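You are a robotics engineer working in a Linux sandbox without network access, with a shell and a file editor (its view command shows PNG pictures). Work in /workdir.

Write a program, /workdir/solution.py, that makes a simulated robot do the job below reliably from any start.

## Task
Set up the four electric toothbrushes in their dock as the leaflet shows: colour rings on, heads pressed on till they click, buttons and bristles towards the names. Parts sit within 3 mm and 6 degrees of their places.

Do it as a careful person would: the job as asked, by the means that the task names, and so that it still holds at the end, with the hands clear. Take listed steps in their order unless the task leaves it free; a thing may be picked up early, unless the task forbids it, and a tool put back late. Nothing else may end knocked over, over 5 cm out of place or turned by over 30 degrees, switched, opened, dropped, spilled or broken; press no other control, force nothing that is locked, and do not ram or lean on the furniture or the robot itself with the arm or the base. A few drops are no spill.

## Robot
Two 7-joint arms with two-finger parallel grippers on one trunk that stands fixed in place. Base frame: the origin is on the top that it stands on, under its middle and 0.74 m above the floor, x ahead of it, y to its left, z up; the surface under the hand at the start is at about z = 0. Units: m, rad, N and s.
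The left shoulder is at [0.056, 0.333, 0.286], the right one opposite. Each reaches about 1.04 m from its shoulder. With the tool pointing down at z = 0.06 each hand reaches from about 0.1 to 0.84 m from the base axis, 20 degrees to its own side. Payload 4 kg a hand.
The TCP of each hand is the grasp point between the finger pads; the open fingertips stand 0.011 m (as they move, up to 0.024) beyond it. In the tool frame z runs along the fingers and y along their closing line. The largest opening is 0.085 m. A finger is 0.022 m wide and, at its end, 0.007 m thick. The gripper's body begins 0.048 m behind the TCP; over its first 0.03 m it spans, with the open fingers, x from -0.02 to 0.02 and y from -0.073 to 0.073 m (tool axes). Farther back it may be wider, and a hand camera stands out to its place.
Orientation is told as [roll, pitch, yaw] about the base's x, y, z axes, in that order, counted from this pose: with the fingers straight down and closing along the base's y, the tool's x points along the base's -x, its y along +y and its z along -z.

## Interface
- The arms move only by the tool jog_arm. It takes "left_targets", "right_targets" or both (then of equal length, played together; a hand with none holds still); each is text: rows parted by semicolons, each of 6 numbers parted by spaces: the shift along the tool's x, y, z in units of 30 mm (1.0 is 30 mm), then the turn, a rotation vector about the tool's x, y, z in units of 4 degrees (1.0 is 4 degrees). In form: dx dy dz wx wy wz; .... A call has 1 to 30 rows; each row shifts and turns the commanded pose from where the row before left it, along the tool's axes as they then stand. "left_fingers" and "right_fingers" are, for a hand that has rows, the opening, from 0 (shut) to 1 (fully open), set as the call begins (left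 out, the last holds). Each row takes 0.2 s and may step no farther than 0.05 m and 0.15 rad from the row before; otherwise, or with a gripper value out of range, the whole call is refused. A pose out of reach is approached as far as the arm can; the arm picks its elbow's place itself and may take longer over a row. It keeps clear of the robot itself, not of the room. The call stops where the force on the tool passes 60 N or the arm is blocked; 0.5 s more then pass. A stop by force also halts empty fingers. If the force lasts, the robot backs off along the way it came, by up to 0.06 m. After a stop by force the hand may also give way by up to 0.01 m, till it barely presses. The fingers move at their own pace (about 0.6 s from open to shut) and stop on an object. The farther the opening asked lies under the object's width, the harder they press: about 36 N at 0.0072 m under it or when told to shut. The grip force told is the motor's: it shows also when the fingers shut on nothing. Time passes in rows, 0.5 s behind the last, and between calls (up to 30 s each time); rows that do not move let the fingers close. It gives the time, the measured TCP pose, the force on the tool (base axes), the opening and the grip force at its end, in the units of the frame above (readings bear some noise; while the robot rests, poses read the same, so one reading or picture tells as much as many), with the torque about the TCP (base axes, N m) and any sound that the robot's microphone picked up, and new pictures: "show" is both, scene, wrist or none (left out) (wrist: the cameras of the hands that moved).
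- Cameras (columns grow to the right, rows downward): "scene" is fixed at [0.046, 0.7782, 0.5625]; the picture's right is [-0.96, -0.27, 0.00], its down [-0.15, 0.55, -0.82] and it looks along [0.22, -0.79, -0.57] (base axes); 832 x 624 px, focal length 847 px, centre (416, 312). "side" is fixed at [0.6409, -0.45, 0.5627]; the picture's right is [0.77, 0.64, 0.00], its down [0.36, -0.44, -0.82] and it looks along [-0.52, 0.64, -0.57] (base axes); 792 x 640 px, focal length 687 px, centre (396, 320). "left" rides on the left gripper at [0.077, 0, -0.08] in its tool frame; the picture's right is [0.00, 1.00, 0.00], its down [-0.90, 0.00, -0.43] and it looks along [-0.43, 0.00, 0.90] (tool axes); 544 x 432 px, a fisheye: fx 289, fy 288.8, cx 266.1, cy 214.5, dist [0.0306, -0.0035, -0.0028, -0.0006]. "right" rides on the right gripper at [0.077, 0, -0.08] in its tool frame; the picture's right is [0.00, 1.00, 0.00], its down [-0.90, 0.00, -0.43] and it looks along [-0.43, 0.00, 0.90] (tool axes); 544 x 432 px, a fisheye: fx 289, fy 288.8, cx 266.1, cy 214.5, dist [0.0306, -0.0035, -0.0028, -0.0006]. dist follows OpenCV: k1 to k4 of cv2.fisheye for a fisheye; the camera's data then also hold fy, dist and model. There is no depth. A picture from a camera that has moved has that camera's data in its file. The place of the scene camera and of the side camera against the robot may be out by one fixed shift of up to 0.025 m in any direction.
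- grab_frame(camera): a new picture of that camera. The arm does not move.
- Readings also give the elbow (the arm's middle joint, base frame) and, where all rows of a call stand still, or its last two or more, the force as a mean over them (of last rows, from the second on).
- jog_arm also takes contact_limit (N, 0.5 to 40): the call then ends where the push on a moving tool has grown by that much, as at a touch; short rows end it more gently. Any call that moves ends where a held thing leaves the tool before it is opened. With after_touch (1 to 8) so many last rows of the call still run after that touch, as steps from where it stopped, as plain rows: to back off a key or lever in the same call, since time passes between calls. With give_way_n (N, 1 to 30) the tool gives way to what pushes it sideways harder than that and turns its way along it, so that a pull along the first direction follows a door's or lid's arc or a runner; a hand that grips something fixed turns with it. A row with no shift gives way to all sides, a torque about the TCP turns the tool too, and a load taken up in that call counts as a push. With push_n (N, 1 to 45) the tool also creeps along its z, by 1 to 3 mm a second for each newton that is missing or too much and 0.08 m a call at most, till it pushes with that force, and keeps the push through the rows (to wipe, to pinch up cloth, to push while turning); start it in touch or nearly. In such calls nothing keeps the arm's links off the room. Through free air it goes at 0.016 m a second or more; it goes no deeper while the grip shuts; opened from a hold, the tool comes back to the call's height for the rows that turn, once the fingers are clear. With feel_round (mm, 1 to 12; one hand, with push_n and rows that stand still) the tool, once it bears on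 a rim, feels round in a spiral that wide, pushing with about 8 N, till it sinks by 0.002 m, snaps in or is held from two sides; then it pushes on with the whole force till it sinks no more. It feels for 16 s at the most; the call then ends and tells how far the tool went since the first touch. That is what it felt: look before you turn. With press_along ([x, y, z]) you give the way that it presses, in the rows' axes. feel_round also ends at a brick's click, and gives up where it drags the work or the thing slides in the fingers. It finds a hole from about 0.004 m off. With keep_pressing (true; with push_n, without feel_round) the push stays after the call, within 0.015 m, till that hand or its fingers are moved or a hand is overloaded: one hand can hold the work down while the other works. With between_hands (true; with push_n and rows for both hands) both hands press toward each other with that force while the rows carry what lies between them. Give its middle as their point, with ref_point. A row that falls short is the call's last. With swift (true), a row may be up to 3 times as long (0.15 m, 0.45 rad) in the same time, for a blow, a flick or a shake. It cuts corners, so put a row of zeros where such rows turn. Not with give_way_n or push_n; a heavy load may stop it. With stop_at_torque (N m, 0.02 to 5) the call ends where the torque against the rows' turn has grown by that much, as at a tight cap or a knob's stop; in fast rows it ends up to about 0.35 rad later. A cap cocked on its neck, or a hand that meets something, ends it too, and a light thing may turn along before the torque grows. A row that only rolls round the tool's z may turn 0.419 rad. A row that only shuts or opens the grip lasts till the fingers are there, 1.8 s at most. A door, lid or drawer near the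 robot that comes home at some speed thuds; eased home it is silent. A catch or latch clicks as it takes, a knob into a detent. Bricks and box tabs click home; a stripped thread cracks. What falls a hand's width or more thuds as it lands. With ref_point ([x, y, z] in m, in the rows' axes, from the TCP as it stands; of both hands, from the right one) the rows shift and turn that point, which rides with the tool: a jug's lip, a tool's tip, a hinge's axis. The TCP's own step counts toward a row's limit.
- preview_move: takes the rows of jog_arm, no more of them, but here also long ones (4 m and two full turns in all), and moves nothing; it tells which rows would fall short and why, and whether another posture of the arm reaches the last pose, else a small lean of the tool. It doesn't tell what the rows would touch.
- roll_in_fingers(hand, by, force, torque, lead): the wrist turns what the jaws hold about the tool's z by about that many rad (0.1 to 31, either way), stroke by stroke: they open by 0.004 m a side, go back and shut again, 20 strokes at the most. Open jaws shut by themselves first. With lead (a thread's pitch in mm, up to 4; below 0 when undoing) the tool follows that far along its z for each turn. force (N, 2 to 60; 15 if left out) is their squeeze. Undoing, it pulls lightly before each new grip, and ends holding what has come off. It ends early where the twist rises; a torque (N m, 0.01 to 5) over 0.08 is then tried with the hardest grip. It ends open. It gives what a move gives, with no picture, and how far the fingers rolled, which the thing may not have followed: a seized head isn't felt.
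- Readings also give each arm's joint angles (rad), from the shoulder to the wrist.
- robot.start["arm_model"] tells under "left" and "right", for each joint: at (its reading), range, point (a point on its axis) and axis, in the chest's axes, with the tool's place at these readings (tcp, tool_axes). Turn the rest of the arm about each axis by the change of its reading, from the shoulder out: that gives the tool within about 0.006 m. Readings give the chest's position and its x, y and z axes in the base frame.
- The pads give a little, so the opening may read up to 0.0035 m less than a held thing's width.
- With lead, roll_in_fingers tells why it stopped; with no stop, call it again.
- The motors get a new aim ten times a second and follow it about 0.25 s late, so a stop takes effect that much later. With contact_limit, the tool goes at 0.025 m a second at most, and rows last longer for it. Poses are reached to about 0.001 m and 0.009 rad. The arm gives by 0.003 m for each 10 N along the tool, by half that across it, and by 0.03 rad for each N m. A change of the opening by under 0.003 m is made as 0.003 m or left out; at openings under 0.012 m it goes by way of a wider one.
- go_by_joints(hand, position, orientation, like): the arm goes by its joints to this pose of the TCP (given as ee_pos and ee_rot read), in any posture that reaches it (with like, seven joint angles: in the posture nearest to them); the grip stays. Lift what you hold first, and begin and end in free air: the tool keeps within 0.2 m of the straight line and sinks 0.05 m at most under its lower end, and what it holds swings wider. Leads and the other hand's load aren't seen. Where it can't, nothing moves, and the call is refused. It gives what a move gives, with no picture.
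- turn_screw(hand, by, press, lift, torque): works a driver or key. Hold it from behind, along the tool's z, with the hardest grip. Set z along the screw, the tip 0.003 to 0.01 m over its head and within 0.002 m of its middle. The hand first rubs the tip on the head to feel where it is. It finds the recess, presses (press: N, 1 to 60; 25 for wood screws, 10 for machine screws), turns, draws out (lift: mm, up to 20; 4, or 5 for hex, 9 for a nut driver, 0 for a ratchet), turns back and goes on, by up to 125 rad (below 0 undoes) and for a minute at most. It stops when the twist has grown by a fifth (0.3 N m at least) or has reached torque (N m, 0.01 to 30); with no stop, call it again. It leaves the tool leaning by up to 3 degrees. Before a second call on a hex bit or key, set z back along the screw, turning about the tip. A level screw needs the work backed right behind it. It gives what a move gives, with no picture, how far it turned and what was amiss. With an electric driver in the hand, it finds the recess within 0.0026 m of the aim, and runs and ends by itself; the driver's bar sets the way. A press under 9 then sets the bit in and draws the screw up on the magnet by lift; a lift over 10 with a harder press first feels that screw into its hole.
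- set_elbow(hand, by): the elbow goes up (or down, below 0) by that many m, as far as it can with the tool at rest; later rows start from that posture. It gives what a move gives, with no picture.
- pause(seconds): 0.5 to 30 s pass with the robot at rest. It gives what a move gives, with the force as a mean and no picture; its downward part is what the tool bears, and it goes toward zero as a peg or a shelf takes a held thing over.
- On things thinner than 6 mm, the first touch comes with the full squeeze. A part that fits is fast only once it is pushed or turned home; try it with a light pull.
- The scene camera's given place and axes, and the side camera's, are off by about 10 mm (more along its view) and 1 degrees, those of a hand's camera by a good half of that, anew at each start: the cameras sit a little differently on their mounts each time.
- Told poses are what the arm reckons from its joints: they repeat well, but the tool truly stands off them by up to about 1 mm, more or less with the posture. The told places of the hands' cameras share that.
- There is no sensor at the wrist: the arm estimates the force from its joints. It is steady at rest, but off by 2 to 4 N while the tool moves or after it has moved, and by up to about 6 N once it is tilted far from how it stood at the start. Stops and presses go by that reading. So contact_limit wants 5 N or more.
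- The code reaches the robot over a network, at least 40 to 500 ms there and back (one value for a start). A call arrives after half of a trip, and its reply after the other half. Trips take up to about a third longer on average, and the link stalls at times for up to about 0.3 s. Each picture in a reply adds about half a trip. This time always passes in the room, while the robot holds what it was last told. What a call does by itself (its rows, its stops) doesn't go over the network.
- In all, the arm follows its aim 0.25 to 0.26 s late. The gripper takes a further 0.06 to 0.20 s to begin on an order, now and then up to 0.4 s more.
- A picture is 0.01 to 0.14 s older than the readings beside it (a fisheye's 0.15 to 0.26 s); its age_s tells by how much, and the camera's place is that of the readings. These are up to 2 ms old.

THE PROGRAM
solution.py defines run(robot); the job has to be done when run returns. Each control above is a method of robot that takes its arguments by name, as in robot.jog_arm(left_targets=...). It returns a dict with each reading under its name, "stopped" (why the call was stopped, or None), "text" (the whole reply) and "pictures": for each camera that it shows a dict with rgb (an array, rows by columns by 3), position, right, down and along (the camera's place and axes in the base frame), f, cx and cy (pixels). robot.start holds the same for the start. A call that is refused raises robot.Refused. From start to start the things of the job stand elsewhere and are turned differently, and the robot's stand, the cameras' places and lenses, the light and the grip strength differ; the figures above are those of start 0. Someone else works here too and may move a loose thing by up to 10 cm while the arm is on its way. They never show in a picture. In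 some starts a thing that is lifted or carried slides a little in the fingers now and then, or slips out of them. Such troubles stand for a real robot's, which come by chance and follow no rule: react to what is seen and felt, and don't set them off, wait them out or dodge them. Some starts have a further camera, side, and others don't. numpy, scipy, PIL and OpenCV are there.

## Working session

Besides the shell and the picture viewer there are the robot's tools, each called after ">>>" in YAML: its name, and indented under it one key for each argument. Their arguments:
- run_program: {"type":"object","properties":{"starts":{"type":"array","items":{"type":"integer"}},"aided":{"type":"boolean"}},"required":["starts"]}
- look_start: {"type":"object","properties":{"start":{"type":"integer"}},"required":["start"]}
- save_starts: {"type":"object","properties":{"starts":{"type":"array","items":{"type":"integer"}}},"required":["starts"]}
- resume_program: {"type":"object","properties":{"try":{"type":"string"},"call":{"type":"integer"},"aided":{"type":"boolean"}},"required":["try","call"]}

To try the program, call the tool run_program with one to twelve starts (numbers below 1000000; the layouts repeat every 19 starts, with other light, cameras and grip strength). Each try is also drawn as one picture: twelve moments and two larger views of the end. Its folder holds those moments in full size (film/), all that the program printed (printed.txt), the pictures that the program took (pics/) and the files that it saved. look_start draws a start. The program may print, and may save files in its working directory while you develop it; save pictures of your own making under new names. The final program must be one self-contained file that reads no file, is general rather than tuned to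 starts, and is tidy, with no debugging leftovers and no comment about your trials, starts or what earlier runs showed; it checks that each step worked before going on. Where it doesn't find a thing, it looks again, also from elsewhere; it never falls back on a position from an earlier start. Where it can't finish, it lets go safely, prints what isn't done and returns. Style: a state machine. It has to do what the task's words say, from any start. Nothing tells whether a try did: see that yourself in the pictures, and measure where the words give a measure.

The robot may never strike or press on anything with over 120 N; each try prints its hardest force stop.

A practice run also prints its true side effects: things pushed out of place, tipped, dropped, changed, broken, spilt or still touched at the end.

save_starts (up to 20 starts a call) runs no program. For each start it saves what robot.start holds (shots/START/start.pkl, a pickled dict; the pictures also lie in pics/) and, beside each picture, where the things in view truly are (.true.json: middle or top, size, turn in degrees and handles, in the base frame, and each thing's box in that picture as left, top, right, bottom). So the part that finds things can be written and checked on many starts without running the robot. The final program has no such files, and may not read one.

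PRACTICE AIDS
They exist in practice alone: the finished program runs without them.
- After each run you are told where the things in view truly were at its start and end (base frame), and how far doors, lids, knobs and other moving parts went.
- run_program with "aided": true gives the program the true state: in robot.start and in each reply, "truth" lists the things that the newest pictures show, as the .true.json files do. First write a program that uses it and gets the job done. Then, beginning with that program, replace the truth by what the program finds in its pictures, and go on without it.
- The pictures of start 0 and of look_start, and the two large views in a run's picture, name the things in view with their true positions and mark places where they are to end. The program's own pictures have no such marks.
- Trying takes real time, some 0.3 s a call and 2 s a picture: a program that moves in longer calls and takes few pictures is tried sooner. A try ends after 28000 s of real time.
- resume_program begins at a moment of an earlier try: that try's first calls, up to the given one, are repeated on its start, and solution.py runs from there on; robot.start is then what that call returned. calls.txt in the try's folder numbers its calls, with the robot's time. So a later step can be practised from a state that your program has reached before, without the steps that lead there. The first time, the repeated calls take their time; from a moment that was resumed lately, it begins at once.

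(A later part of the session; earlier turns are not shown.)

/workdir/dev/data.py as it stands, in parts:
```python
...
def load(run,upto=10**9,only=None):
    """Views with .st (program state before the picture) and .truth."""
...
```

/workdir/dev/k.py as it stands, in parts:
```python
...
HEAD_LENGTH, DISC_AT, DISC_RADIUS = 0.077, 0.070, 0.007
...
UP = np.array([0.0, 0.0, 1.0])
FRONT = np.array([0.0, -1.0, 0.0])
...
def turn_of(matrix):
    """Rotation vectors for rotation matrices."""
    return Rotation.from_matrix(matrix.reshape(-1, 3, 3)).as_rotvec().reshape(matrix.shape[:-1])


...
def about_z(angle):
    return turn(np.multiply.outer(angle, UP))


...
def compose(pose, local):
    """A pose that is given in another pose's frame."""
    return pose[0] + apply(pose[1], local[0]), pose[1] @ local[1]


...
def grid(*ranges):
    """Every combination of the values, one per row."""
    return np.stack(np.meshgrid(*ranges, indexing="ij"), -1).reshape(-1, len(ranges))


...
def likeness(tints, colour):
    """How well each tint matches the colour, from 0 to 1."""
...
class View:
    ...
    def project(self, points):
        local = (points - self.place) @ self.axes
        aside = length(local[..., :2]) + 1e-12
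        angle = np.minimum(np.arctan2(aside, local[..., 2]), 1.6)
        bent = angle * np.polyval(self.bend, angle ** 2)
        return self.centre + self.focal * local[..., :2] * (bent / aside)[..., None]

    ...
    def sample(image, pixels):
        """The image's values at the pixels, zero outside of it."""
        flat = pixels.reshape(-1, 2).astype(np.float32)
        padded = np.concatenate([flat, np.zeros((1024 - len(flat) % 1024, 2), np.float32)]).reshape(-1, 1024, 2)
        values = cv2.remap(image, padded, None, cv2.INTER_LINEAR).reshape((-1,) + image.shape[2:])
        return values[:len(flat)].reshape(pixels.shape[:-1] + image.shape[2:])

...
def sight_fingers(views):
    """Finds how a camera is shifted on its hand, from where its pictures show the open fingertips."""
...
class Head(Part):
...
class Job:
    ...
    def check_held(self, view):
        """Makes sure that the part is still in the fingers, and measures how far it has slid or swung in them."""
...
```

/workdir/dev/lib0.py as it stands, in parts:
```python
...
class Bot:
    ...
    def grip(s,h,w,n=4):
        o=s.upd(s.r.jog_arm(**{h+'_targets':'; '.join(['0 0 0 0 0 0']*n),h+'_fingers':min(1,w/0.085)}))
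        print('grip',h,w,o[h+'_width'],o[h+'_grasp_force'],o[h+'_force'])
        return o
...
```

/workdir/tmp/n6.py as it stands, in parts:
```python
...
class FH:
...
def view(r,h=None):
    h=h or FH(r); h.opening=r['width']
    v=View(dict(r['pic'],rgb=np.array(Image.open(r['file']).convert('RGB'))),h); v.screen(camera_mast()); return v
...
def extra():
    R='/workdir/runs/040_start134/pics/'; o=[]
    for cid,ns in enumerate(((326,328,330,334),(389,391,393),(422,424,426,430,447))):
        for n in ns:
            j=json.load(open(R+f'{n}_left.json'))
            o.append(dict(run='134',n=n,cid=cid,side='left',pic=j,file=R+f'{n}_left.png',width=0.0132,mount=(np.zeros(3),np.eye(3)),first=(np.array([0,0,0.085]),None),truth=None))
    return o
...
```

View /workdir/tmp/v1.png

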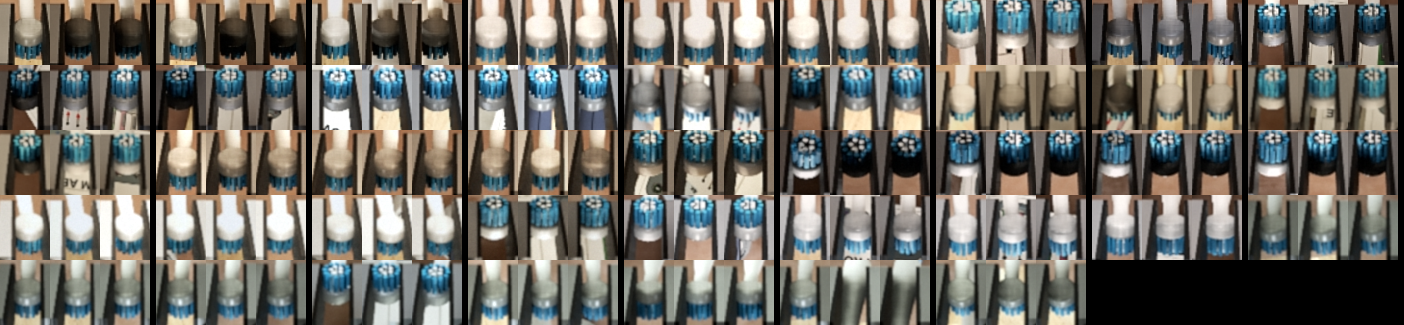

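```bash
cd /workdir/tmp; cat > n7.py <<'E'
from n6 import *
from itertools import groupby
np.set_printoptions(precision=1,suppress=True,linewidth=200)
def tuft(v,first):
    # grid in the tool frame on the tuft's side, level with the disc
    if first[1] is None: first=(first[0],about_z(math.pi/2)@np.eye(3)); c=np.array([-0.007,0,0.015])
    else: c=compose(first,(DISC_AT*UP+0.007*FRONT,np.eye(3)))[0]*(1,0,1)
    p=v.project(compose(v.tool,(c,np.eye(3)))[0]); px=grid(np.arange(-16,16.1,1),np.arange(-22,22.1,1))
    t=v.sample(v.tones,p+px); w=likeness(t,'bristle')
    W=w.reshape(33,45).sum(1); 
    if W.sum()<5: return (0,np.nan,np.nan,np.nan)
    cum=np.cumsum(W)/W.sum(); xs=np.arange(-16,17)+0.5
    return W.sum(),(w*px[:,0]).sum()/w.sum(),(np.interp(0.04,cum,xs)+np.interp(0.96,cum,xs))/2,(w*px[:,1]).sum()/w.sum()
for key,g in groupby(D+extra(),key=lambda r:(r['run'],r['cid'])):
    g=list(g)[:4]; h=FH(g[0]); T=np.array([tuft(view(r,h),r['first']) for r in g])
    print(key[0],g[0]['n'],'area',T[:,0].astype(int),'cx',T[:,1],'mid',T[:,2],'cy',T[:,3])
E
python n7.py
```

```text
028_start77 337 area [214  23  31] cx [-1.4  1.9  0.6] mid [-0.8  1.3  0.2] cy [ 8.4 13.3 13.3]
028_start77 370 area [231   0   6] cx [-1.   nan  4.4] mid [-0.   nan  4.5] cy [ 8.5  nan 13.9]
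028_start77 403 area [198   0] cx [3.1 nan] mid [1.5 nan] cy [7.9 nan]
028_start77 426 area [223  31  18] cx [3.3 2.9 0.8] mid [3.3 0.9 0.3] cy [ 7.8 12.3 12. ]
028_start78 551 area [414   0] cx [-0.1  nan] mid [0.3 nan] cy [7.3 nan]
028_start78 597 area [401 360 376] cx [-0.2  0.2 -0.2] mid [ 0.1  0.2 -0.1] cy [8.5 8.4 8.5]
028_start78 630 area [421 375 375] cx [0.6 1.  0.6] mid [0.6 1.  0.5] cy [8.8 8.8 8.8]
028_start78 662 area [392 382 389] cx [1.8 1.4 1.6] mid [1.5 1.  1.2] cy [9.  8.9 9. ]
028_start78 689 area [880 947 943] cx [0.2 0.1 0.1] mid [0.1 0.  0. ] cy [0.4 1.1 0.9]
028_start79 460 area [318   0] cx [0.1 nan] mid [0.9 nan] cy [ 8. nan]
028_start79 520 area [337 338 375] cx [ 1.1 -0.4 -0.3] mid [ 1.1 -0.7 -0.4] cy [7.2 7.3 7.7]
028_start79 553 area [660 638 573] cx [ 0.   0.1 -0.5] mid [-0.  -0.2 -0.2] cy [1.2 1.  0.2]
028_start79 615 area [438 713 686] cx [-0.7  0.1  0.1] mid [0.1 0.2 0.1] cy [-3.3  0.3  0.6]
028_start79 647 area [469 704 680] cx [ 1.8 -0.6 -0.3] mid [ 0.9 -0.5 -0.3] cy [-4.8 -0.2  0. ]
028_start80 460 area [700   0] cx [0.1 nan] mid [-0.1  nan] cy [0.6 nan]
028_start80 508 area [698 698 683] cx [0.4 1.1 1.3] mid [0.5 0.7 0.7] cy [1.  0.8 0.6]
028_start80 540 area [696 700 696] cx [0.7 1.7 1.5] mid [0.7 1.  0.9] cy [0.9 0.2 0.1]
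028_start80 576 area [200 125 127] cx [1.2 1.7 2.3] mid [1.2 1.1 1.8] cy [10.4 10.2 10.6]
028_start80 608 area [328 760 764] cx [-1.   0.8  0.8] mid [-0.6  0.6  0.6] cy [-3.7  0.3  0.5]
029_start100 259 area [131 122  76] cx [ 1.5 -0.1  1.8] mid [1.5 0.  0.6] cy [10.5 11.  11. ]
029_start100 291 area [136   0] cx [1.3 nan] mid [ 1. nan] cy [10.4  nan]
029_start100 393 area [160  95 108] cx [ 2.2 -0.5 -0.3] mid [ 2.   0.2 -0.1] cy [10.9 10.6 10.7]
029_start100 424 area [337   0] cx [-0.3  nan] mid [-1.1  nan] cy [7.5 nan]
029_start100 447 area [728 751 739] cx [-0.1  0.3  0.3] mid [-0.   0.3  0.4] cy [0.3 0.3 0.5]
029_start100 612 area [617 738 719] cx [-0.4  0.2  0.2] mid [0.1 0.2 0.2] cy [-0.7  0.4  0.9]
032_start82 217 area [335 262 285] cx [-0.3  1.5  2. ] mid [-0.3  1.6  1.4] cy [7.8 8.8 8.7]
032_start82 249 area [320 293 277] cx [-0.4  1.8  2.7] mid [-0.3  1.   2.9] cy [9.  8.8 9. ]
032_start82 278 area [324 315 283] cx [-1.  -0.3  0. ] mid [-1.1 -0.6 -0.6] cy [8.7 8.6 8.5]
032_start82 306 area [740 792 673] cx [-0.7 -0.4  0. ] mid [-0.4 -0.4 -0.2] cy [-0.   0.  -0.6]
032_start83 383 area [532 165 190] cx [-0.3  3.6  2.2] mid [-0.4  0.1 -0.1] cy [ 3.2 -8.  -7.6]
032_start83 411 area [612 333 324] cx [-0.4 -1.9 -1.9] mid [-0.1 -0.6 -0.8] cy [ 3.6 -4.  -3.6]
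032_start83 443 area [592 409 412] cx [ 0.6 -1.2 -1.5] mid [ 0.6 -0.6 -0.7] cy [ 3.4 -3.  -2.4]
032_start83 475 area [665 427 358] cx [ 0.6 -0.8 -0.6] mid [ 0.8 -0.5 -0.6] cy [ 2.6 -2.8 -3.3]
032_start86 236 area [325 321 324] cx [2.  1.7 1.1] mid [1.9 1.6 1.1] cy [7.3 7.3 7.1]
032_start86 268 area [333 320 308] cx [0.8 1.  1.3] mid [1.2 1.2 1.4] cy [7.1 7.3 7.3]
032_start86 296 area [301 295 333] cx [0.5 0.5 1.2] mid [0.9 0.9 1. ] cy [8.1 9.5 9.7]
032_start86 328 area [668 685 667] cx [0.9 1.6 1.5] mid [0.9 1.4 1.5] cy [0.7 0.5 0.8]
035_start127 125 area [728 760 762] cx [ 0.4 -0.4 -0.1] mid [ 0.2 -0.1  0. ] cy [1.2 0.7 0.6]
035_start127 157 area [312 340 423] cx [ 0.  -0.8 -0.7] mid [-0.1 -1.1 -0.7] cy [7.1 7.6 9.3]
035_start127 190 area [311 355 385] cx [ 0.8 -0.2 -1.6] mid [ 0.6 -0.4 -1. ] cy [8.6 8.8 9.4]
035_start127 319 area [511 471 468] cx [-1.  -0.4 -0.4] mid [-0.8 -0.6 -0.3] cy [4.5 5.1 5.3]
038_start128 342 area [293 302 318] cx [0.1 0.2 0.2] mid [-0.1 -0.  -0.1] cy [7.9 8.  8. ]
038_start128 375 area [225 277 284] cx [-0.9  0.5  1. ] mid [-0.9  0.4  0.8] cy [6.8 6.7 7. ]
038_start128 438 area [290 324 325] cx [ 0.2 -0.4 -0.2] mid [-0.  -0.6 -0.6] cy [7.2 7.4 7.5]
038_start128 484 area [707 706 718] cx [ 0.1 -0.4 -1. ] mid [ 0.2 -0.2 -0.9] cy [0.4 0.5 1.7]
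039_start128 791 area [279 302 327] cx [-0.6 -0.3 -0.6] mid [-0.9 -0.4 -0.5] cy [8.5 9.  9.2]
039_start128 819 area [292 361 317] cx [1.9 0.6 0.6] mid [ 1.  -0.2  0.7] cy [4.9 5.1 5.3]
039_start128 854 area [304   0   0   0] cx [0.1 nan nan nan] mid [-0.2  nan  nan  nan] cy [7.9 nan nan nan]
039_start128 996 area [152 159 157] cx [2.  1.8 1.6] mid [1.4 1.2 1.2] cy [10.3  9.6  9.8]
134 326 area [247   0   0   0] cx [-5.3  nan  nan  nan] mid [-4.3  nan  nan  nan] cy [11.1  nan  nan  nan]
134 389 area [256   5  10] cx [-5.6 -0.8 -2. ] mid [-4.9 -1.6 -3.4] cy [10.7 13.4 14.9]
134 422 area [208 179 187 184] cx [-6.9  0.7  0.8  0.7] mid [-6.6 -0.5 -0.4 -0.5] cy [12.9 18.4 18.3 18.4]
```

```bash
cd /workdir/tmp; python - <<'E'
import glob,re
from collections import Counter
C={'Ha':Counter(),'Ri':Counter(),'He':Counter()}
for f in sorted(glob.glob('/workdir/runs/0[1-3]*/log.txt')):
    if int(f.split('/')[-2][:3])<14: continue
    k=0; aside=False
    for l in open(f):
        if 'held (' in l or 'held ?' in l: k+=1; continue
        if l.startswith('   '): continue
        w=l.split()
        if len(w)>2 and w[1]=='CHOOSE': aside='aside True' in l
        if len(w)>2 and w[1]=='INSERT' and not aside and 'TROUBLE' not in l:
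            C[w[2][:2]][k-1]+=1
            if w[2][:2]=='He' and k>2: print(f[-21:-8],l.strip()[:60],k-1)
        k=0
print(C)
E
cat > n8.py <<'E'
from n6 import *
np.set_printoptions(precision=1,suppress=True,linewidth=200)
R='/workdir/runs/040_start134/pics/'
def rec(n,w): return dict(side='left',pic=json.load(open(R+f'{n:03d}_left.json')),file=R+f'{n:03d}_left.png',width=w,mount=(np.zeros(3),np.eye(3)))
h=FH(rec(24,0.085)); sight_fingers([view(rec(n,0.085),h) for n in (24,25,29,31,32,34)]); print(h.mount[0]*1000)
class J(Job):
    def __init__(s): pass
first=(np.array([0,0,0.085]),np.array([[0,-1,0],[-1,0,0],[0,0,-1.0]]).T@about_z(math.pi))
print(first[1]@FRONT)
for n,w in ((326,.0131),(328,.0115),(330,.0115),(334,.0115),(338,.0115),(343,.0115),(347,.0115),(351,.0115),(355,.0115),(422,.0131),(424,.0135),(426,.0135),(430,.0135)):
    v=view(rec(n,w),h); j=J(); j.hand=h; j.part=Head(2); j.grip=j.first_grip=first; j.first_width=0.0131; j.plan=type('P',(),dict(lying=False))
    j.check_held(v); print(n,j.grip[0]*1000,np.degrees(turn_of(first[1].T@j.grip[1])))
E
python n8.py
```

```text
s/014_start42 #406-415 INSERT He3 gap 8.5 F [ 0.4 -1.  -0.9] [32s cpu1.4] 2
s/015_start44 #555-564 INSERT He3 gap 12.9 F [ 1.4 -0.8  0.2] [31s cpu1.4] 2
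s/015_start49 #311-324 INSERT He2 gap 12.5 F [ 1.5  1.5 -1.8] [48s cpu1.6] 3
s/024_start73 #281-290 INSERT He0 gap 14.5 F [0.  3.6 0.4] [25s cpu2.0] 2
{'Ha': Counter({1: 214, 3: 3, 2: 2, 5: 1, 4: 1, 6: 1, 10: 1, 8: 1}), 'Ri': Counter({1: 127, 2: 6, 3: 3, 8: 2, 5: 1, 7: 1}), 'He': Counter({1: 127, 2: 3, 3: 1})}
[-0.6  1.7  2.7]
[-1. -0.  0.]
326 [ 1.  -1.6 84.7] [ 0.8  1.5 -1.7]
328 [-0.3 -1.4 49.6] [-0.5  0.8  2.5]
330 [-0.2 -1.6 49.3] [-0.2  2.9  2.4]
334 [ 1.1 -1.4 46.6] [1.8 3.1 0.7]
338 [ 1.8 -1.5 45.6] [3.4 0.8 3. ]
343 [ 1.8 -1.5 45.8] [3.3 0.6 3.9]
347 [-0.2 -2.  49.1] [-0.2  3.2  5.2]
351 [-0.3 -2.  49.1] [-0.4  3.3  4.4]
355 [-2.9 -1.9 53.8] [-4.1  2.   0.8]
422 [-1.3 -1.4 85.3] [-1.1  1.2 -1.3]
424 [-0.2 -9.3 83.6] [-0.2  7.4 -0.7]
426 [-0.7 -9.5 84.6] [-0.5  7.4  1.6]
430 [ 0.1 -9.3 84.5] [-0.1  7.2 -1.6]
```

```bash
cd /workdir; ls; ls src dev; cmp solution.py dev/solution_040.py && echo same; wc -l src/*.py; cat dev/cfg.py
```

```text
dev
pics
runs
shots
solution.py
src
src_bak1
src_bak2
src_bak3
src_bak4
src_bak5
src_bak6
src_bak7
src_bak8
src_bak9
start0
tmp
dev:
__pycache__
cfg.py
data.py
drive.py
exp1.py
harness.py
k.py
kin0.py
lay.py
lib0.py
mess.py
replay.py
solution_030.py
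solution_033.py
solution_040.py
stub.py
stub_mess.py
vis0.py

src:
a_head.py
b_kin.py
c_hand.py
d_view.py
e_fit.py
f_find.py
g_parts.py
h_scene.py
i_job.py
same
   135 src/a_head.py
   274 src/b_kin.py
   136 src/c_hand.py
   134 src/d_view.py
   243 src/e_fit.py
   110 src/f_find.py
   323 src/g_parts.py
   634 src/h_scene.py
   540 src/i_job.py
  2529 total
SEED=0; RESUME=0; STOP=0; NOSWEEP=0; HIDE=7
def drops(rng):
    return []
def sabotage(rng):
    return [(int(4*k+rng.integers(4)),str(rng.choice(['CARRY','CARRY','CARRY','INSERT']))) for k in range(3)]
```

```bash
cd /workdir; cat -n src/i_job.py | sed -n 1,330p
```

```text
     1	
     2	
     3	# ---------------------------------------------------------------- the job
     4	
     5	State = Enum("State", "SURVEY CHOOSE SEARCH INSPECT CLEAR SWEEP GRASP CARRY INSERT PRESS RELEASE TAMP VERIFY "
     6	                      "RECOVER FINISH END")
     7	
     8	MOST_TROUBLES, MOST_LOOKS, MOST_SURVEYS = 60, 10, 14
     9	TOUCH, HARDEST_PUSH = 7, 48
    10	AIMS = 0.0016 * np.concatenate([[0 * UP], circle(6)[[0, 2, 4, 3, 5, 1]], 1.7 * circle(12)[1::2]])
    11	
    12	
    13	def cheapest(plans):
    14	    return min(plans, key=lambda plan: plan.cost)
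    15	
    16	
    17	class Job:
    18	    """The state machine. Each state is the method of that name, which returns the next state.
    19	
    20	    SURVEY -> CHOOSE -> GRASP -> CARRY -> INSERT (-> PRESS) -> RELEASE -> CHOOSE ... -> VERIFY -> FINISH.
    21	    CHOOSE also sends for SEARCH (a part is missing), INSPECT (a handle's front is not known), SWEEP (a fallen part
    22	    cannot be taken where it is), CLEAR (handles keep the hands from a part) and TAMP (a head has not clicked).
    23	    Trouble in any state leads to RECOVER.
    24	    """
    25	
    26	    def __init__(self, robot):
    27	        self.hands = [Hand(robot, side) for side in ("left", "right")]
    28	        self.scene = Scene(self.hands)
    29	        self.hand = self.hands[0]
    30	        self.part = self.plan = self.trapped = None
    31	        self.grip = self.first_grip = None
    32	        self.twist = self.first_width = 0.0
    33	        self.views, self.riders = [], []
    34	        self.surveys = self.troubles = self.put_offs = 0
    35	
    36	    def run(self):
    37	        state = State.SURVEY
    38	        while state is not State.END:
    39	            try:
    40	                state = self.step(state)
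    41	            except Trouble as trouble:
    42	                print(f"Trouble in {state.name}: {trouble}")
    43	                self.troubles += 1
    44	                self.scene.setbacks += 1
    45	                state = State.RECOVER if self.troubles < MOST_TROUBLES else State.FINISH
    46	
    47	    def step(self, state):
    48	        return getattr(self, state.name.lower())()
    49	
    50	    # ---- moves and looks that the states share
    51	
    52	    def go(self, hand, posture):
    53	        """Takes a hand to a posture, with the other arm out of the way."""
    54	        for other in self.hands:
    55	            if other is not hand and not other.resting:
    56	                self.move(other, other.rest)
    57	        self.move(hand, posture)
    58	
    59	    def move(self, hand, posture):
    60	        self.hand = hand
    61	        spheres = hand_spheres(hand.opening)
    62	        if self.scene.held:
    63	            spheres = np.concatenate([spheres, self.part.spheres(self.grip)])
    64	        hand.travel(posture, self.scene.obstacles(hand, resting=False), spheres)
    65	
    66	    def rise(self, height):
    67	        """Draws the working hand up, at a slant if something hangs over it."""
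    68	        position, axes = self.hand.pose
    69	        columns = position + np.linspace(0.2, 1, 8)[:, None, None] * height * WAYS_UP
    70	        for space in (self.scene.screens, Space(self.scene.screens, self.scene.others(self.part))):
    71	            room = space.hand_room(columns, axes, hand_spheres(self.hand.opening)).min(0)
    72	            if room[0] > 0:
    73	                break
    74	        self.hand.glide((position + height * WAYS_UP[np.minimum(room, 0).argmax()], axes), step=0.015)
    75	
    76	    def see(self, pose=None):
    77	        """A new picture from the working hand, after it has gone to the pose."""
    78	        if pose is None:
    79	            self.hand.look()
    80	        else:
    81	            self.hand.glide(pose, look=True)
    82	        view = self.scene.take(self.hand)
    83	        if self.scene.held:
    84	            self.check_held(view)
    85	        return view
    86	
    87	    def see_from_best(self, target, merit, *but):
    88	        """A picture of the target from a place of merit that has not been tried since the last progress, if any."""
    89	        tried = np.array([view.place for view in self.views] + [-UP])
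    90	
    91	        def fresh_merit(eyes):
    92	            return merit(eyes) - 0.7 * np.exp(-length(eyes[:, None] - tried).min(1) / 0.06)
    93	
    94	        cover = self.scene.cover(*but)
    95	        vantage = cheapest(Vantage(self.scene, hand, target, fresh_merit, cover) for hand in self.hands)
    96	        if math.isinf(vantage.cost):
    97	            return None
    98	        self.go(vantage.hand, vantage.posture)
    99	        self.hand.open_wide()
   100	        self.views.append(self.see())
   101	        return self.views[-1]
   102	
   103	    def all_there(self, view):
   104	        """Tells whether the picture shows the parts where they were; if not, older pictures no longer count."""
   105	        if self.scene.observe(view):
   106	            return True
   107	        self.views = [view]
   108	        return False
   109	
   110	    def holding(self):
   111	        return self.hand.opening > 0.004
   112	
   113	    def put_down(self):
   114	        """Lowers what is held, if anything, till it touches, and lets it go there."""
   115	        hand, part = self.hand, self.scene.held
   116	        if part:
   117	            hand.glide(raised(hand.pose, -0.005 - part.lowest(compose(hand.pose, self.grip))), step=0.005, touch=TOUCH)
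   118	            hand.fingers(self.plan.opening)
   119	            part.pose, part.lost, self.scene.held = compose(hand.pose, self.grip), True, None
   120	            self.rise(LEAST_RISE)
   121	
   122	    def check_held(self, view):
   123	        """Makes sure that the part is still in the fingers, and measures how far it has slid or swung in them."""
   124	        part = self.part
   125	        if not self.holding():
   126	            raise Trouble(f"the {part.name} has left the fingers")
   127	        position, axes = compose(view.tool, self.first_grip)
   128	        pads = view.tool[0] + (FINGERTIP - part.bite) * view.tool[1][:, 2]
   129	        ahead = unit(np.cross(view.tool[1][:, 1], axes[:, 2]))
   130	        frame = np.stack([ahead, np.cross(axes[:, 2], ahead), axes[:, 2]], -1)
   131	        sags, play = part.looseness(self.first_width - self.hand.opening)
   132	        spread = (0.001 if self.plan.lying else 0.0003, 0.001, 0.002, *(np.array(play) / 2 + 1e-4))
   133	        sags = np.outer(sags, axes[:, 2])
   134	        if self.plan.lying:
   135	            sags = np.vstack([sags, 0.004 * axes @ self.plan.origin[1][2]])
   136	        swings = [times * angle * axis for angle, axis in zip(play[:2], frame.T) if angle > 0.02
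   137	                  for times in (1, -1, 2, -2)]
   138	        best = 0
   139	        for sag in sags:
   140	            for swing in [0 * UP] + swings:
   141	                pose = pads + turn(swing) @ (position - sag - pads), turn(swing) @ axes
   142	                fit = Fit(part.outline, pose, [view], spread, 3, None, frame, pads)
   143	                score = fit.strength * (fit.support > 0.3) / (1 + 20 * length(sag - sags[0]) + 2 * length(swing))
   144	                if score > best:
   145	                    best, self.grip = score, compose(undo(view.tool), fit.pose)
   146	        part.pose = compose(view.tool, self.grip)
   147	
   148	    # ---- states: finding things
   149	
   150	    def survey(self):
   151	        """Looks round with both hands from high up, and finds all things in those pictures."""
   152	        if self.surveys == MOST_SURVEYS:
   153	            return State.FINISH
   154	        shift = (0, 0.15, -0.1, 0.08)[self.surveys % 4]
   155	        self.surveys += 1
   156	        views = []
   157	        for hand in self.hands:
   158	            if hand.pose[0][2] < 0.305:
   159	                hand.glide(raised(hand.pose, 0.31 - hand.pose[0][2]))
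   160	            hand.open_wide()
   161	        for hand in sorted(self.hands, key=lambda hand: hand.inward * hand.pose[0][1]):
   162	            side = math.copysign(2.0, hand.joints[6] * hand.chain.signs[6])
   163	            for swing, lean, spins in ((0.3, -0.3, (side, 0, -side)), (1.0, -0.15, (-side, 0, side))):
   164	                for spin in spins:
   165	                    swing_, lean_ = (swing + abs(shift)) * hand.inward, lean + shift
   166	                    posture = hand.chain.signs * (swing_, lean_, 0, 1.62, 0, 1.32 - lean_, spin)
   167	                    if np.abs(posture - hand.joints)[:6].max() < 0.3:
   168	                        views.append(self.see(hand.chain.forward(posture)[:2]))
   169	                    else:
   170	                        self.go(hand, posture)
   171	                        views.append(self.see())
   172	        if self.scene.dock:
   173	            self.scene.follow_slabs(views)
   174	        elif not self.scene.chart(views):
   175	            print("The dock, the holder or the leaflet was not found; looking again.")
   176	            return State.SURVEY
   177	        spots = self.scene.spots(views)
   178	        for part in self.scene.parts:
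   179	            if part.lost:
   180	                self.scene.locate(part, views, spots)
   181	        for handle in self.scene.parts[:4]:
   182	            for view in views:
   183	                if not handle.lost:
   184	                    self.scene.measure(handle, view, 0.003, stays=True)
   185	        return State.CHOOSE
   186	
   187	    def search(self):
   188	        """Looks for a missing part, nearest first to where it was last seen, till an aimed look bears out a find."""
   189	        scene, part = self.scene, self.part
   190	        part.tries += 1
   191	        last, leeway = (WORKPLACE, 0.5) if part.pose is None else (part.pose[0] * (1, 1, 0), 0.25)
   192	        promise = scene.table * np.exp(-length(CELLS - last) / leeway)
   193	        ground = CELLS + (scene.ground(CELLS)[..., None] + 0.004) * UP
   194	        suspect = None if part.pose is None else part.middle
   195	        aims = []
   196	        for _ in range(MOST_LOOKS):
   197	            aims.append(CELLS.reshape(-1, 3)[promise.argmax()] + 0.04 * UP if suspect is None else suspect)
   198	            promise *= 1 - 0.8 * np.exp(-length(CELLS - aims[-1] * (1, 1, 0)) / 0.1)
   199	            part.lost, suspect = True, None
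   200	            view = self.see_from_best(aims[-1], lambda eyes: 0)
   201	            if view is None:
   202	                continue
   203	            seen = view.past(Space(scene.cover(), scene.slabs(0))).sees(ground)
   204	            promise *= 1 - 0.8 * seen * ramp(0.55 - length(ground - view.place), 0.2)
   205	            self.all_there(view)
   206	            scene.follow_slabs(self.views)
   207	            sureness = scene.locate(part, self.views, scene.spots(self.views))
   208	            if not part.lost and length(aims - part.middle).min() > 0.03:
   209	                suspect = part.middle
   210	            elif sureness > 0.35:
   211	                break
   212	        if not part.lost:
   213	            return State.CHOOSE
   214	        part.missed, part.tries = True, part.tries + 4
   215	        part.doubted.clear()
   216	        self.views.clear()
   217	        return State.SURVEY
   218	
   219	    def inspect(self):
   220	        """Looks at a handle from where its front is likeliest to be, and measures all handles in that picture."""
   221	        scene, handle = self.scene, self.part
   222	        odds = (YAWS == 0) if handle.yaw_doubt < 1 else np.exp(handle.votes / 10)
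   223	        fronts = apply(handle.pose[1] @ about_z(YAWS), FRONT)
   224	        target = handle.pose[0] + 0.07 * UP
   225	
   226	        def merit(eyes):
   227	            facing = np.maximum(unit(eyes - target) @ fronts.T - 0.1, 0) @ odds / length(eyes - target)
   228	            return facing / facing.max()
   229	
   230	        handle.looks += 1
   231	        view = self.see_from_best(target, merit, handle)
   232	        if view is None:
   233	            return State.CHOOSE
   234	        self.all_there(view)
   235	        if scene.seated(handle):
   236	            scene.measure_dock(view)
   237	        for each in scene.parts[:4]:
   238	            if not each.lost:
   239	                scene.measure(each, view, stays=each.plumb)
   240	        return State.CHOOSE
   241	
   242	    # ---- states: doing the work
   243	
   244	    def choose(self):
   245	        """Decides on the next step. A part that a search has not turned up is left till its turn has come."""
   246	        scene = self.scene
   247	        if self.trapped not in scene.undone() or self.trapped.tries >= MOST_TRIES:
   248	            self.trapped = None
   249	        due = [self.trapped] if self.trapped else scene.due()
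   250	        if not due:
   251	            return State.FINISH if scene.undone() else State.VERIFY
   252	        todo = [part for part in due if not part.lost]
   253	        for self.part in scene.parts:
   254	            if self.part.lost and (not self.part.missed or self.part in due and not todo):
   255	                return State.SEARCH
   256	        todo = [part for part in todo if not scene.seated(part)] or todo
   257	        for self.part in todo:
   258	            if isinstance(self.part, Head) and self.part.pressed and scene.seated(self.part):
   259	                return State.TAMP
   260	            if self.part.worth_a_look:
   261	                return State.INSPECT
   262	        strays = [part for part in scene.strays() if part.tries < MOST_TRIES]
   263	        stubborn = [part for part in todo if self.trapped or not part.upright and scene.setbacks % 4 == 3]
   264	        ready = [part for part in todo if self.trapped or not scene.blocked(part)]
   265	        for parts, way in ((stubborn, Removal), ([] if self.trapped else todo, Transfer), (strays, Removal),
   266	                           (strays, Sweeping), (ready, Removal), (ready, Sweeping)):
   267	            if self.adopt(parts, way):
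   268	                return State.SWEEP if way is Sweeping else State.GRASP
   269	        self.part = (ready + strays + todo)[0]
   270	        return State.CLEAR
   271	
   272	    def adopt(self, parts, way):
   273	        """Takes up a good plan of that kind for one of the parts; tells whether there is any."""
   274	        plans = []
   275	        for part in parts:
   276	            if not plans or cheapest(plans).cost > 6.5:
   277	                plans += [way(self.scene, hand, part) for hand in self.hands]
   278	        if not plans or math.isinf(cheapest(plans).cost):
   279	            return False
   280	        self.plan = cheapest(plans)
   281	        self.part = self.plan.part
   282	        return True
   283	
   284	    def clear(self):
   285	        """Sets aside the nearest handle, if handles are all that keeps the hands from a part that was found twice.
   286	
   287	        The part is then fetched out before the handles go back.
   288	        """
   289	        scene, part = self.scene, self.part
   290	        handles = [each for each in scene.parts[:4] if each is not part and not each.lost and each.upright]
   291	        handles = [handle for handle in handles if length((handle.middle - part.middle)[:2]) < 0.2]
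   292	        found_twice = any(length(place - part.middle) < 0.015 for place in part.doubted)
   293	        plans = (way(scene.without(handles), hand, part) for way in (Removal, Sweeping) for hand in self.hands)
   294	        if found_twice and any(plan.cost < math.inf for plan in plans):
   295	            for handle in sorted(handles, key=lambda handle: length(handle.middle - part.middle)):
   296	                if self.adopt([handle], Removal):
   297	                    self.trapped = part
   298	                    return State.GRASP
   299	        part.doubt()
   300	        return State.CHOOSE
   301	
   302	    def sighted(self, view, doubt):
   303	        """Measures the part that the hand is coming down on; the answer is like that of Scene.measure."""
   304	        if not self.all_there(view):
   305	            raise Trouble("something is not where it was")
   306	        measured = self.scene.measure(self.part, view, doubt)
   307	        (position, axes), planned = self.plan.pick(), compose(self.plan.origin, self.plan.grip)
   308	        if length(position - planned[0]) > 0.015 or length(turn_of(axes @ planned[1].T)) > 0.45:
   309	            raise Trouble(f"the {self.part.name} is not as it was")
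   310	        return measured
   311	
   312	    def approach(self):
   313	        """Comes down to just above the part, looking on the way; tells the tool's pose at the part."""
   314	        plan, part, hand = self.plan, self.part, self.plan.hand
   315	        part.tries += 1
   316	        self.go(hand, plan.top)
   317	        hand.fingers(plan.opening)
   318	        from_afar = self.sighted(self.see(), 0.01)
   319	        pose = plan.pick()
   320	        if not hand.can_reach(pose):
   321	            raise Trouble(f"the {part.name} is out of reach")
   322	        lead = max(max(a[2], b[2]) + radius for a, b, radius in part.capsules(part.pose)) + 0.042 - pose[0][2]
   323	        from_near = self.sighted(self.see(plan.pick(lead)), 0.004)
   324	        if not (from_afar if from_near is None else from_near):
   325	            part.doubt()
   326	            raise Trouble(f"the {part.name} is not plain to see")
   327	        hand.glide(plan.pick(lead))
   328	        return plan.pick()
   329	
   330	    def sweep(self):
```

```bash
cd /workdir; cat -n src/i_job.py | sed -n 330,540p
```

```text
   330	    def sweep(self):
   331	        """Pushes a fallen part that the fingers cannot get round into the open."""
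   332	        plan, part, hand = self.plan, self.part, self.plan.hand
   333	        pose = self.approach()
   334	        if hand.glide(pose, step=0.005, touch=TOUCH):
   335	            if hand.pose[0][2] - pose[0][2] > 0.005:
   336	                part.doubt()
   337	                raise Trouble(f"the hand met something on its way down beside the {part.name}")
   338	            pose = hand.pose
   339	        hand.glide((pose[0] + plan.stroke, pose[1]), step=0.005, touch=2 * TOUCH)
   340	        part.pose, part.lost = (part.pose[0] + hand.pose[0] - pose[0], part.pose[1]), True
   341	        self.views.clear()
   342	        self.rise(LEAST_RISE)
   343	        return State.CHOOSE
   344	
   345	    def grasp(self):
   346	        """Takes the part and lifts it."""
   347	        scene, plan, part, hand = self.scene, self.plan, self.part, self.plan.hand
   348	        pose = self.approach()
   349	        touched = hand.glide(pose, step=0.005, touch=TOUCH + 2)
   350	        if touched and hand.pose[0][2] - pose[0][2] > 0.004 * plan.lying:
   351	            raise Trouble(f"the hand met something on its way down to the {part.name}")
   352	        self.sighted(self.see(), 0.002)
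   353	        hand.glide(plan.pick(touched * (hand.pose[0][2] + 0.003 - plan.pick()[0][2])), step=0.005, touch=2 * TOUCH)
   354	        hand.fingers(0)
   355	        if not -0.004 < hand.opening - part.width < 0.006:
   356	            part.doubt()
   357	            raise Trouble(f"the fingers missed the {part.name}")
   358	        self.grip = self.first_grip = compose(undo(hand.pose), part.pose)
   359	        self.first_width, self.put_offs = hand.opening, 0
   360	        self.riders = scene.riders(part)
   361	        for rider in self.riders:
   362	            rider.lost = part.moved_laden = True
   363	        scene.held, plan.origin = part, part.pose
   364	        part.gripped()
   365	        top = hand.aim[0] + plan.lift, hand.aim[1]
   366	        way_out = unit(plan.lift) if plan.lying or isinstance(part, Ring) else part.pose[1][:, 2]
   367	        hand.glide((hand.aim[0] + 0.025 * way_out, hand.aim[1]), step=0.008)
   368	        self.see(top)
   369	        return State.CARRY
   370	
   371	    def carry(self):
   372	        """Takes the held part to above its goal."""
   373	        scene, plan, part, hand = self.scene, self.plan, self.part, self.hand
   374	        handle = scene.parts[part.slot]
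   375	        tools = compose(plan.end(YAWS), undo(self.grip))
   376	        space = scene.obstacles(hand) if plan.aside else scene.obstacles(hand, handle)
   377	        station = Station(hand, tools, np.isfinite(plan.twists), plan.goal[0][2], space, hand_spheres(plan.opening))
   378	        cost = station.cost + plan.twists + 2 * scene.blind(raised(tools, 0.03), plan.goal[0], handle)
   379	        cost += 0.1 * np.abs(station.top - hand.joints).sum(1) + scene.whim(cost.shape)
   380	        if math.isinf(cost.min()):
   381	            raise Trouble(f"the {part.name} cannot be put down as it is held")
   382	        self.twist = YAWS[cost.argmin()]
   383	        self.go(hand, station.top[cost.argmin()])
   384	        return State.INSERT
   385	
   386	    def seat_pose(self, view):
   387	        """The tool's pose with the held part at its goal, as the picture tells it."""
   388	        scene, plan, part = self.scene, self.plan, self.part
   389	        self.all_there(view)
   390	        if not plan.aside:
   391	            handle = scene.parts[part.slot]
   392	            there = scene.measure_dock(view) is not False and (part is handle or scene.seated(handle))
   393	            if not there or length(scene.goal(part)[0] - plan.goal[0]) > 0.015:
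   394	                raise Trouble(f"the place for the {part.name} is not where it was")
   395	            if part is not handle:
   396	                scene.measure_seated(handle, view)
   397	            plan.goal = scene.goal(part)
   398	        return compose(plan.end(self.twist), undo(self.grip))
   399	
   400	    def insert(self):
   401	        """Lowers the held part till it touches; if that is too high up, it is lifted and aimed anew.
   402	
   403	        So is a head that gets right down unpressed: it is beside its shaft.
   404	        """
   405	        plan, part, hand = self.plan, self.part, self.hand
   406	        pose = self.seat_pose(self.see())
   407	        head = isinstance(part, Head) and not plan.aside
   408	        if head and length(self.grip[0] - self.first_grip[0]) > 0.02:
   409	            raise Trouble(f"the {part.name} is no longer held by its disc")
   410	        if not hand.can_reach(pose):
   411	            raise Trouble(f"the place for the {part.name} is out of reach")
   412	        sags, _ = part.looseness(self.first_width - hand.opening)
   413	        above, snug = part.entry + max(0.012, max(sags) + 0.004), 0.04 if plan.aside else part.snug
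   414	        for offset in AIMS:
   415	            pose = self.seat_pose(self.see(raised(pose, above)))
   416	            shifted = pose[0] + offset, pose[1]
   417	            hand.glide(raised(shifted, above - 0.004), step=0.005)
   418	            slid = length(self.grip[0] - self.first_grip[0])
   419	            arrived = hand.glide(raised(shifted, -0.012 - slid), step=0.0025, touch=TOUCH)
   420	            gap = hand.pose[0][2] - pose[0][2]
   421	            beside = head and gap < 0.002
   422	            if arrived and gap < snug and not beside and self.holding():
   423	                return State.PRESS if head else State.RELEASE
   424	            hand.glide(raised(hand.aim, above - gap), step=0.01)
   425	        raise Trouble(f"the {part.name} does not go in")
   426	
   427	    def press(self):
   428	        """Pushes the head down its shaft until it clicks, or slides in the fingers."""
   429	        hand, head = self.hand, self.part
   430	        foot = compose(hand.pose, self.grip)[0][2]
   431	        head.pressed = True
   432	        head.home = hand.push_home(hand.pose[0][2] - foot + self.plan.goal[0][2] - 0.003, HARDEST_PUSH)
   433	        return State.RELEASE
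   434	
   435	    def release(self):
   436	        """Lets go, draws back, and checks that the part stands where it was put."""
   437	        scene, plan, part, hand = self.scene, self.plan, self.part, self.hand
   438	        position, axes = plan.end(self.twist)
   439	        held = compose(hand.pose, self.grip)
   440	        if not plan.lying:
   441	            axes = about_z(yaw_of(held[1]))
   442	        if isinstance(part, Head) and not (part.home or plan.aside):
   443	            position = position + np.clip(held[0][2] - position[2], 0.005, 0.015) * UP
   444	        hand.fingers(plan.opening)
   445	        scene.held = None
   446	        if plan.lying:
   447	            part.settle((position, axes))
   448	        part.released((position, axes))
   449	        for rider in self.riders:
   450	            rider.settle((position + rider.seat * axes[:, 2], axes))
   451	        for each in (part, *self.riders):
   452	            each.lost = plan.aside
   453	        if part is self.trapped:
   454	            self.trapped = None
   455	        scene.setbacks = scene.setbacks + 1 if plan.aside else 0
   456	        self.views.clear()
   457	        hand.glide(raised(hand.aim, 0.02), step=0.01)
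   458	        self.all_there(self.see(raised(hand.aim, LEAST_RISE - 0.02)))
   459	        return State.CHOOSE
   460	
   461	    def tamp(self):
   462	        """Presses a head home that has not clicked, with the shut fingers on its top."""
   463	        scene, head = self.scene, self.part
   464	        head.tries += 1
   465	        plan = cheapest(Tamping(scene, hand, head) for hand in self.hands)
   466	        if math.isinf(plan.cost):
   467	            raise Trouble(f"the {head.name} is out of reach")
   468	        hand = plan.hand
   469	        self.go(hand, plan.top)
   470	        view = self.see()
   471	        if not self.all_there(view):
   472	            raise Trouble("something is not where it was")
   473	        scene.measure_dock(view)
   474	        pose = compose(scene.goal(head), plan.grip)
   475	        hand.fingers(0)
   476	        hand.glide(raised(pose, 0.03))
   477	        if not hand.glide(raised(pose, -0.005), step=0.0025, touch=TOUCH):
   478	            head.lost = True
   479	            raise Trouble(f"the {head.name} was not felt")
   480	        head.home = hand.push_home(pose[0][2] - 0.005, HARDEST_PUSH) or hand.pose[0][2] - pose[0][2] < 0.002
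   481	        hand.glide(raised(pose, 0.06))
   482	        return State.CHOOSE
   483	
   484	    def verify(self):
   485	        """Looks at the finished dock from its front."""
   486	        scene = self.scene
   487	        target, front = scene.dock[0] + 0.14 * UP, scene.dock[1] @ FRONT
   488	        view = self.see_from_best(target, lambda eyes: unit((eyes - target) * (1, 1, 0)) @ front, *scene.parts)
   489	        if view is None:
   490	            return State.FINISH
   491	        for handle in scene.parts[:4]:
   492	            handle.lost = scene.measure(handle, view, 0.003, stays=True) is False
   493	        self.all_there(view)
   494	        return State.CHOOSE if any(part.lost for part in scene.parts) else State.FINISH
   495	
   496	    # ---- states: when things go wrong, and the end
   497	
   498	    def recover(self):
   499	        """Takes stock of the fingers, rises clear, and sets aside a part that is still held.
   500	
   501	        After a run of setbacks, all that is not yet done is looked for anew.
   502	        """
   503	        scene, part, hand = self.scene, self.part, self.hand
   504	        hand.wait()
   505	        self.views.clear()
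   506	        if scene.held and not self.holding():
   507	            below = compose(hand.pose, self.grip)[0] * (1, 1, 0), np.eye(3)
   508	            over_seat = length((below[0] - scene.goal(part)[0])[:2]) < 0.02
   509	            part.pose, part.lost, scene.held = scene.goal(part) if over_seat else below, True, None
   510	        if not scene.held and part and hand.opening < part.opening - 0.004:
   511	            hand.fingers(part.opening)
   512	        lowest = compose(hand.pose, self.grip)[0][2] if scene.held else hand.pose[0][2] - FINGERTIP
   513	        if lowest < CRUISE + 0.06:
   514	            self.rise(np.clip(CRUISE - lowest, 0.06, LEAST_RISE + 0.03))
   515	        if scene.held and self.put_offs < 4:
   516	            self.put_offs += 1
   517	            self.plan.set_aside(scene)
   518	            return State.CARRY
   519	        self.put_down()
   520	        if scene.dock and scene.setbacks % 6:
   521	            return State.CHOOSE
   522	        for part in scene.undone():
   523	            part.lost = True
   524	        return State.SURVEY
   525	
   526	    def finish(self):
   527	        """Sets down what is still held, puts the arms to rest, and tells what is not done."""
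   528	        scene, hand = self.scene, self.hand
   529	        try:
   530	            self.put_down()
   531	            self.go(hand, hand.rest)
   532	        except Trouble as trouble:
   533	            print(f"The arms are not at rest: {trouble}")
   534	        undone = [part.name for part in scene.undone()]
   535	        print("Not done: " + ", ".join(undone) if undone else "All four toothbrushes are set up.")
   536	        return State.END
   537	
   538	
   539	def run(robot):
   540	    Job(robot).run()
```

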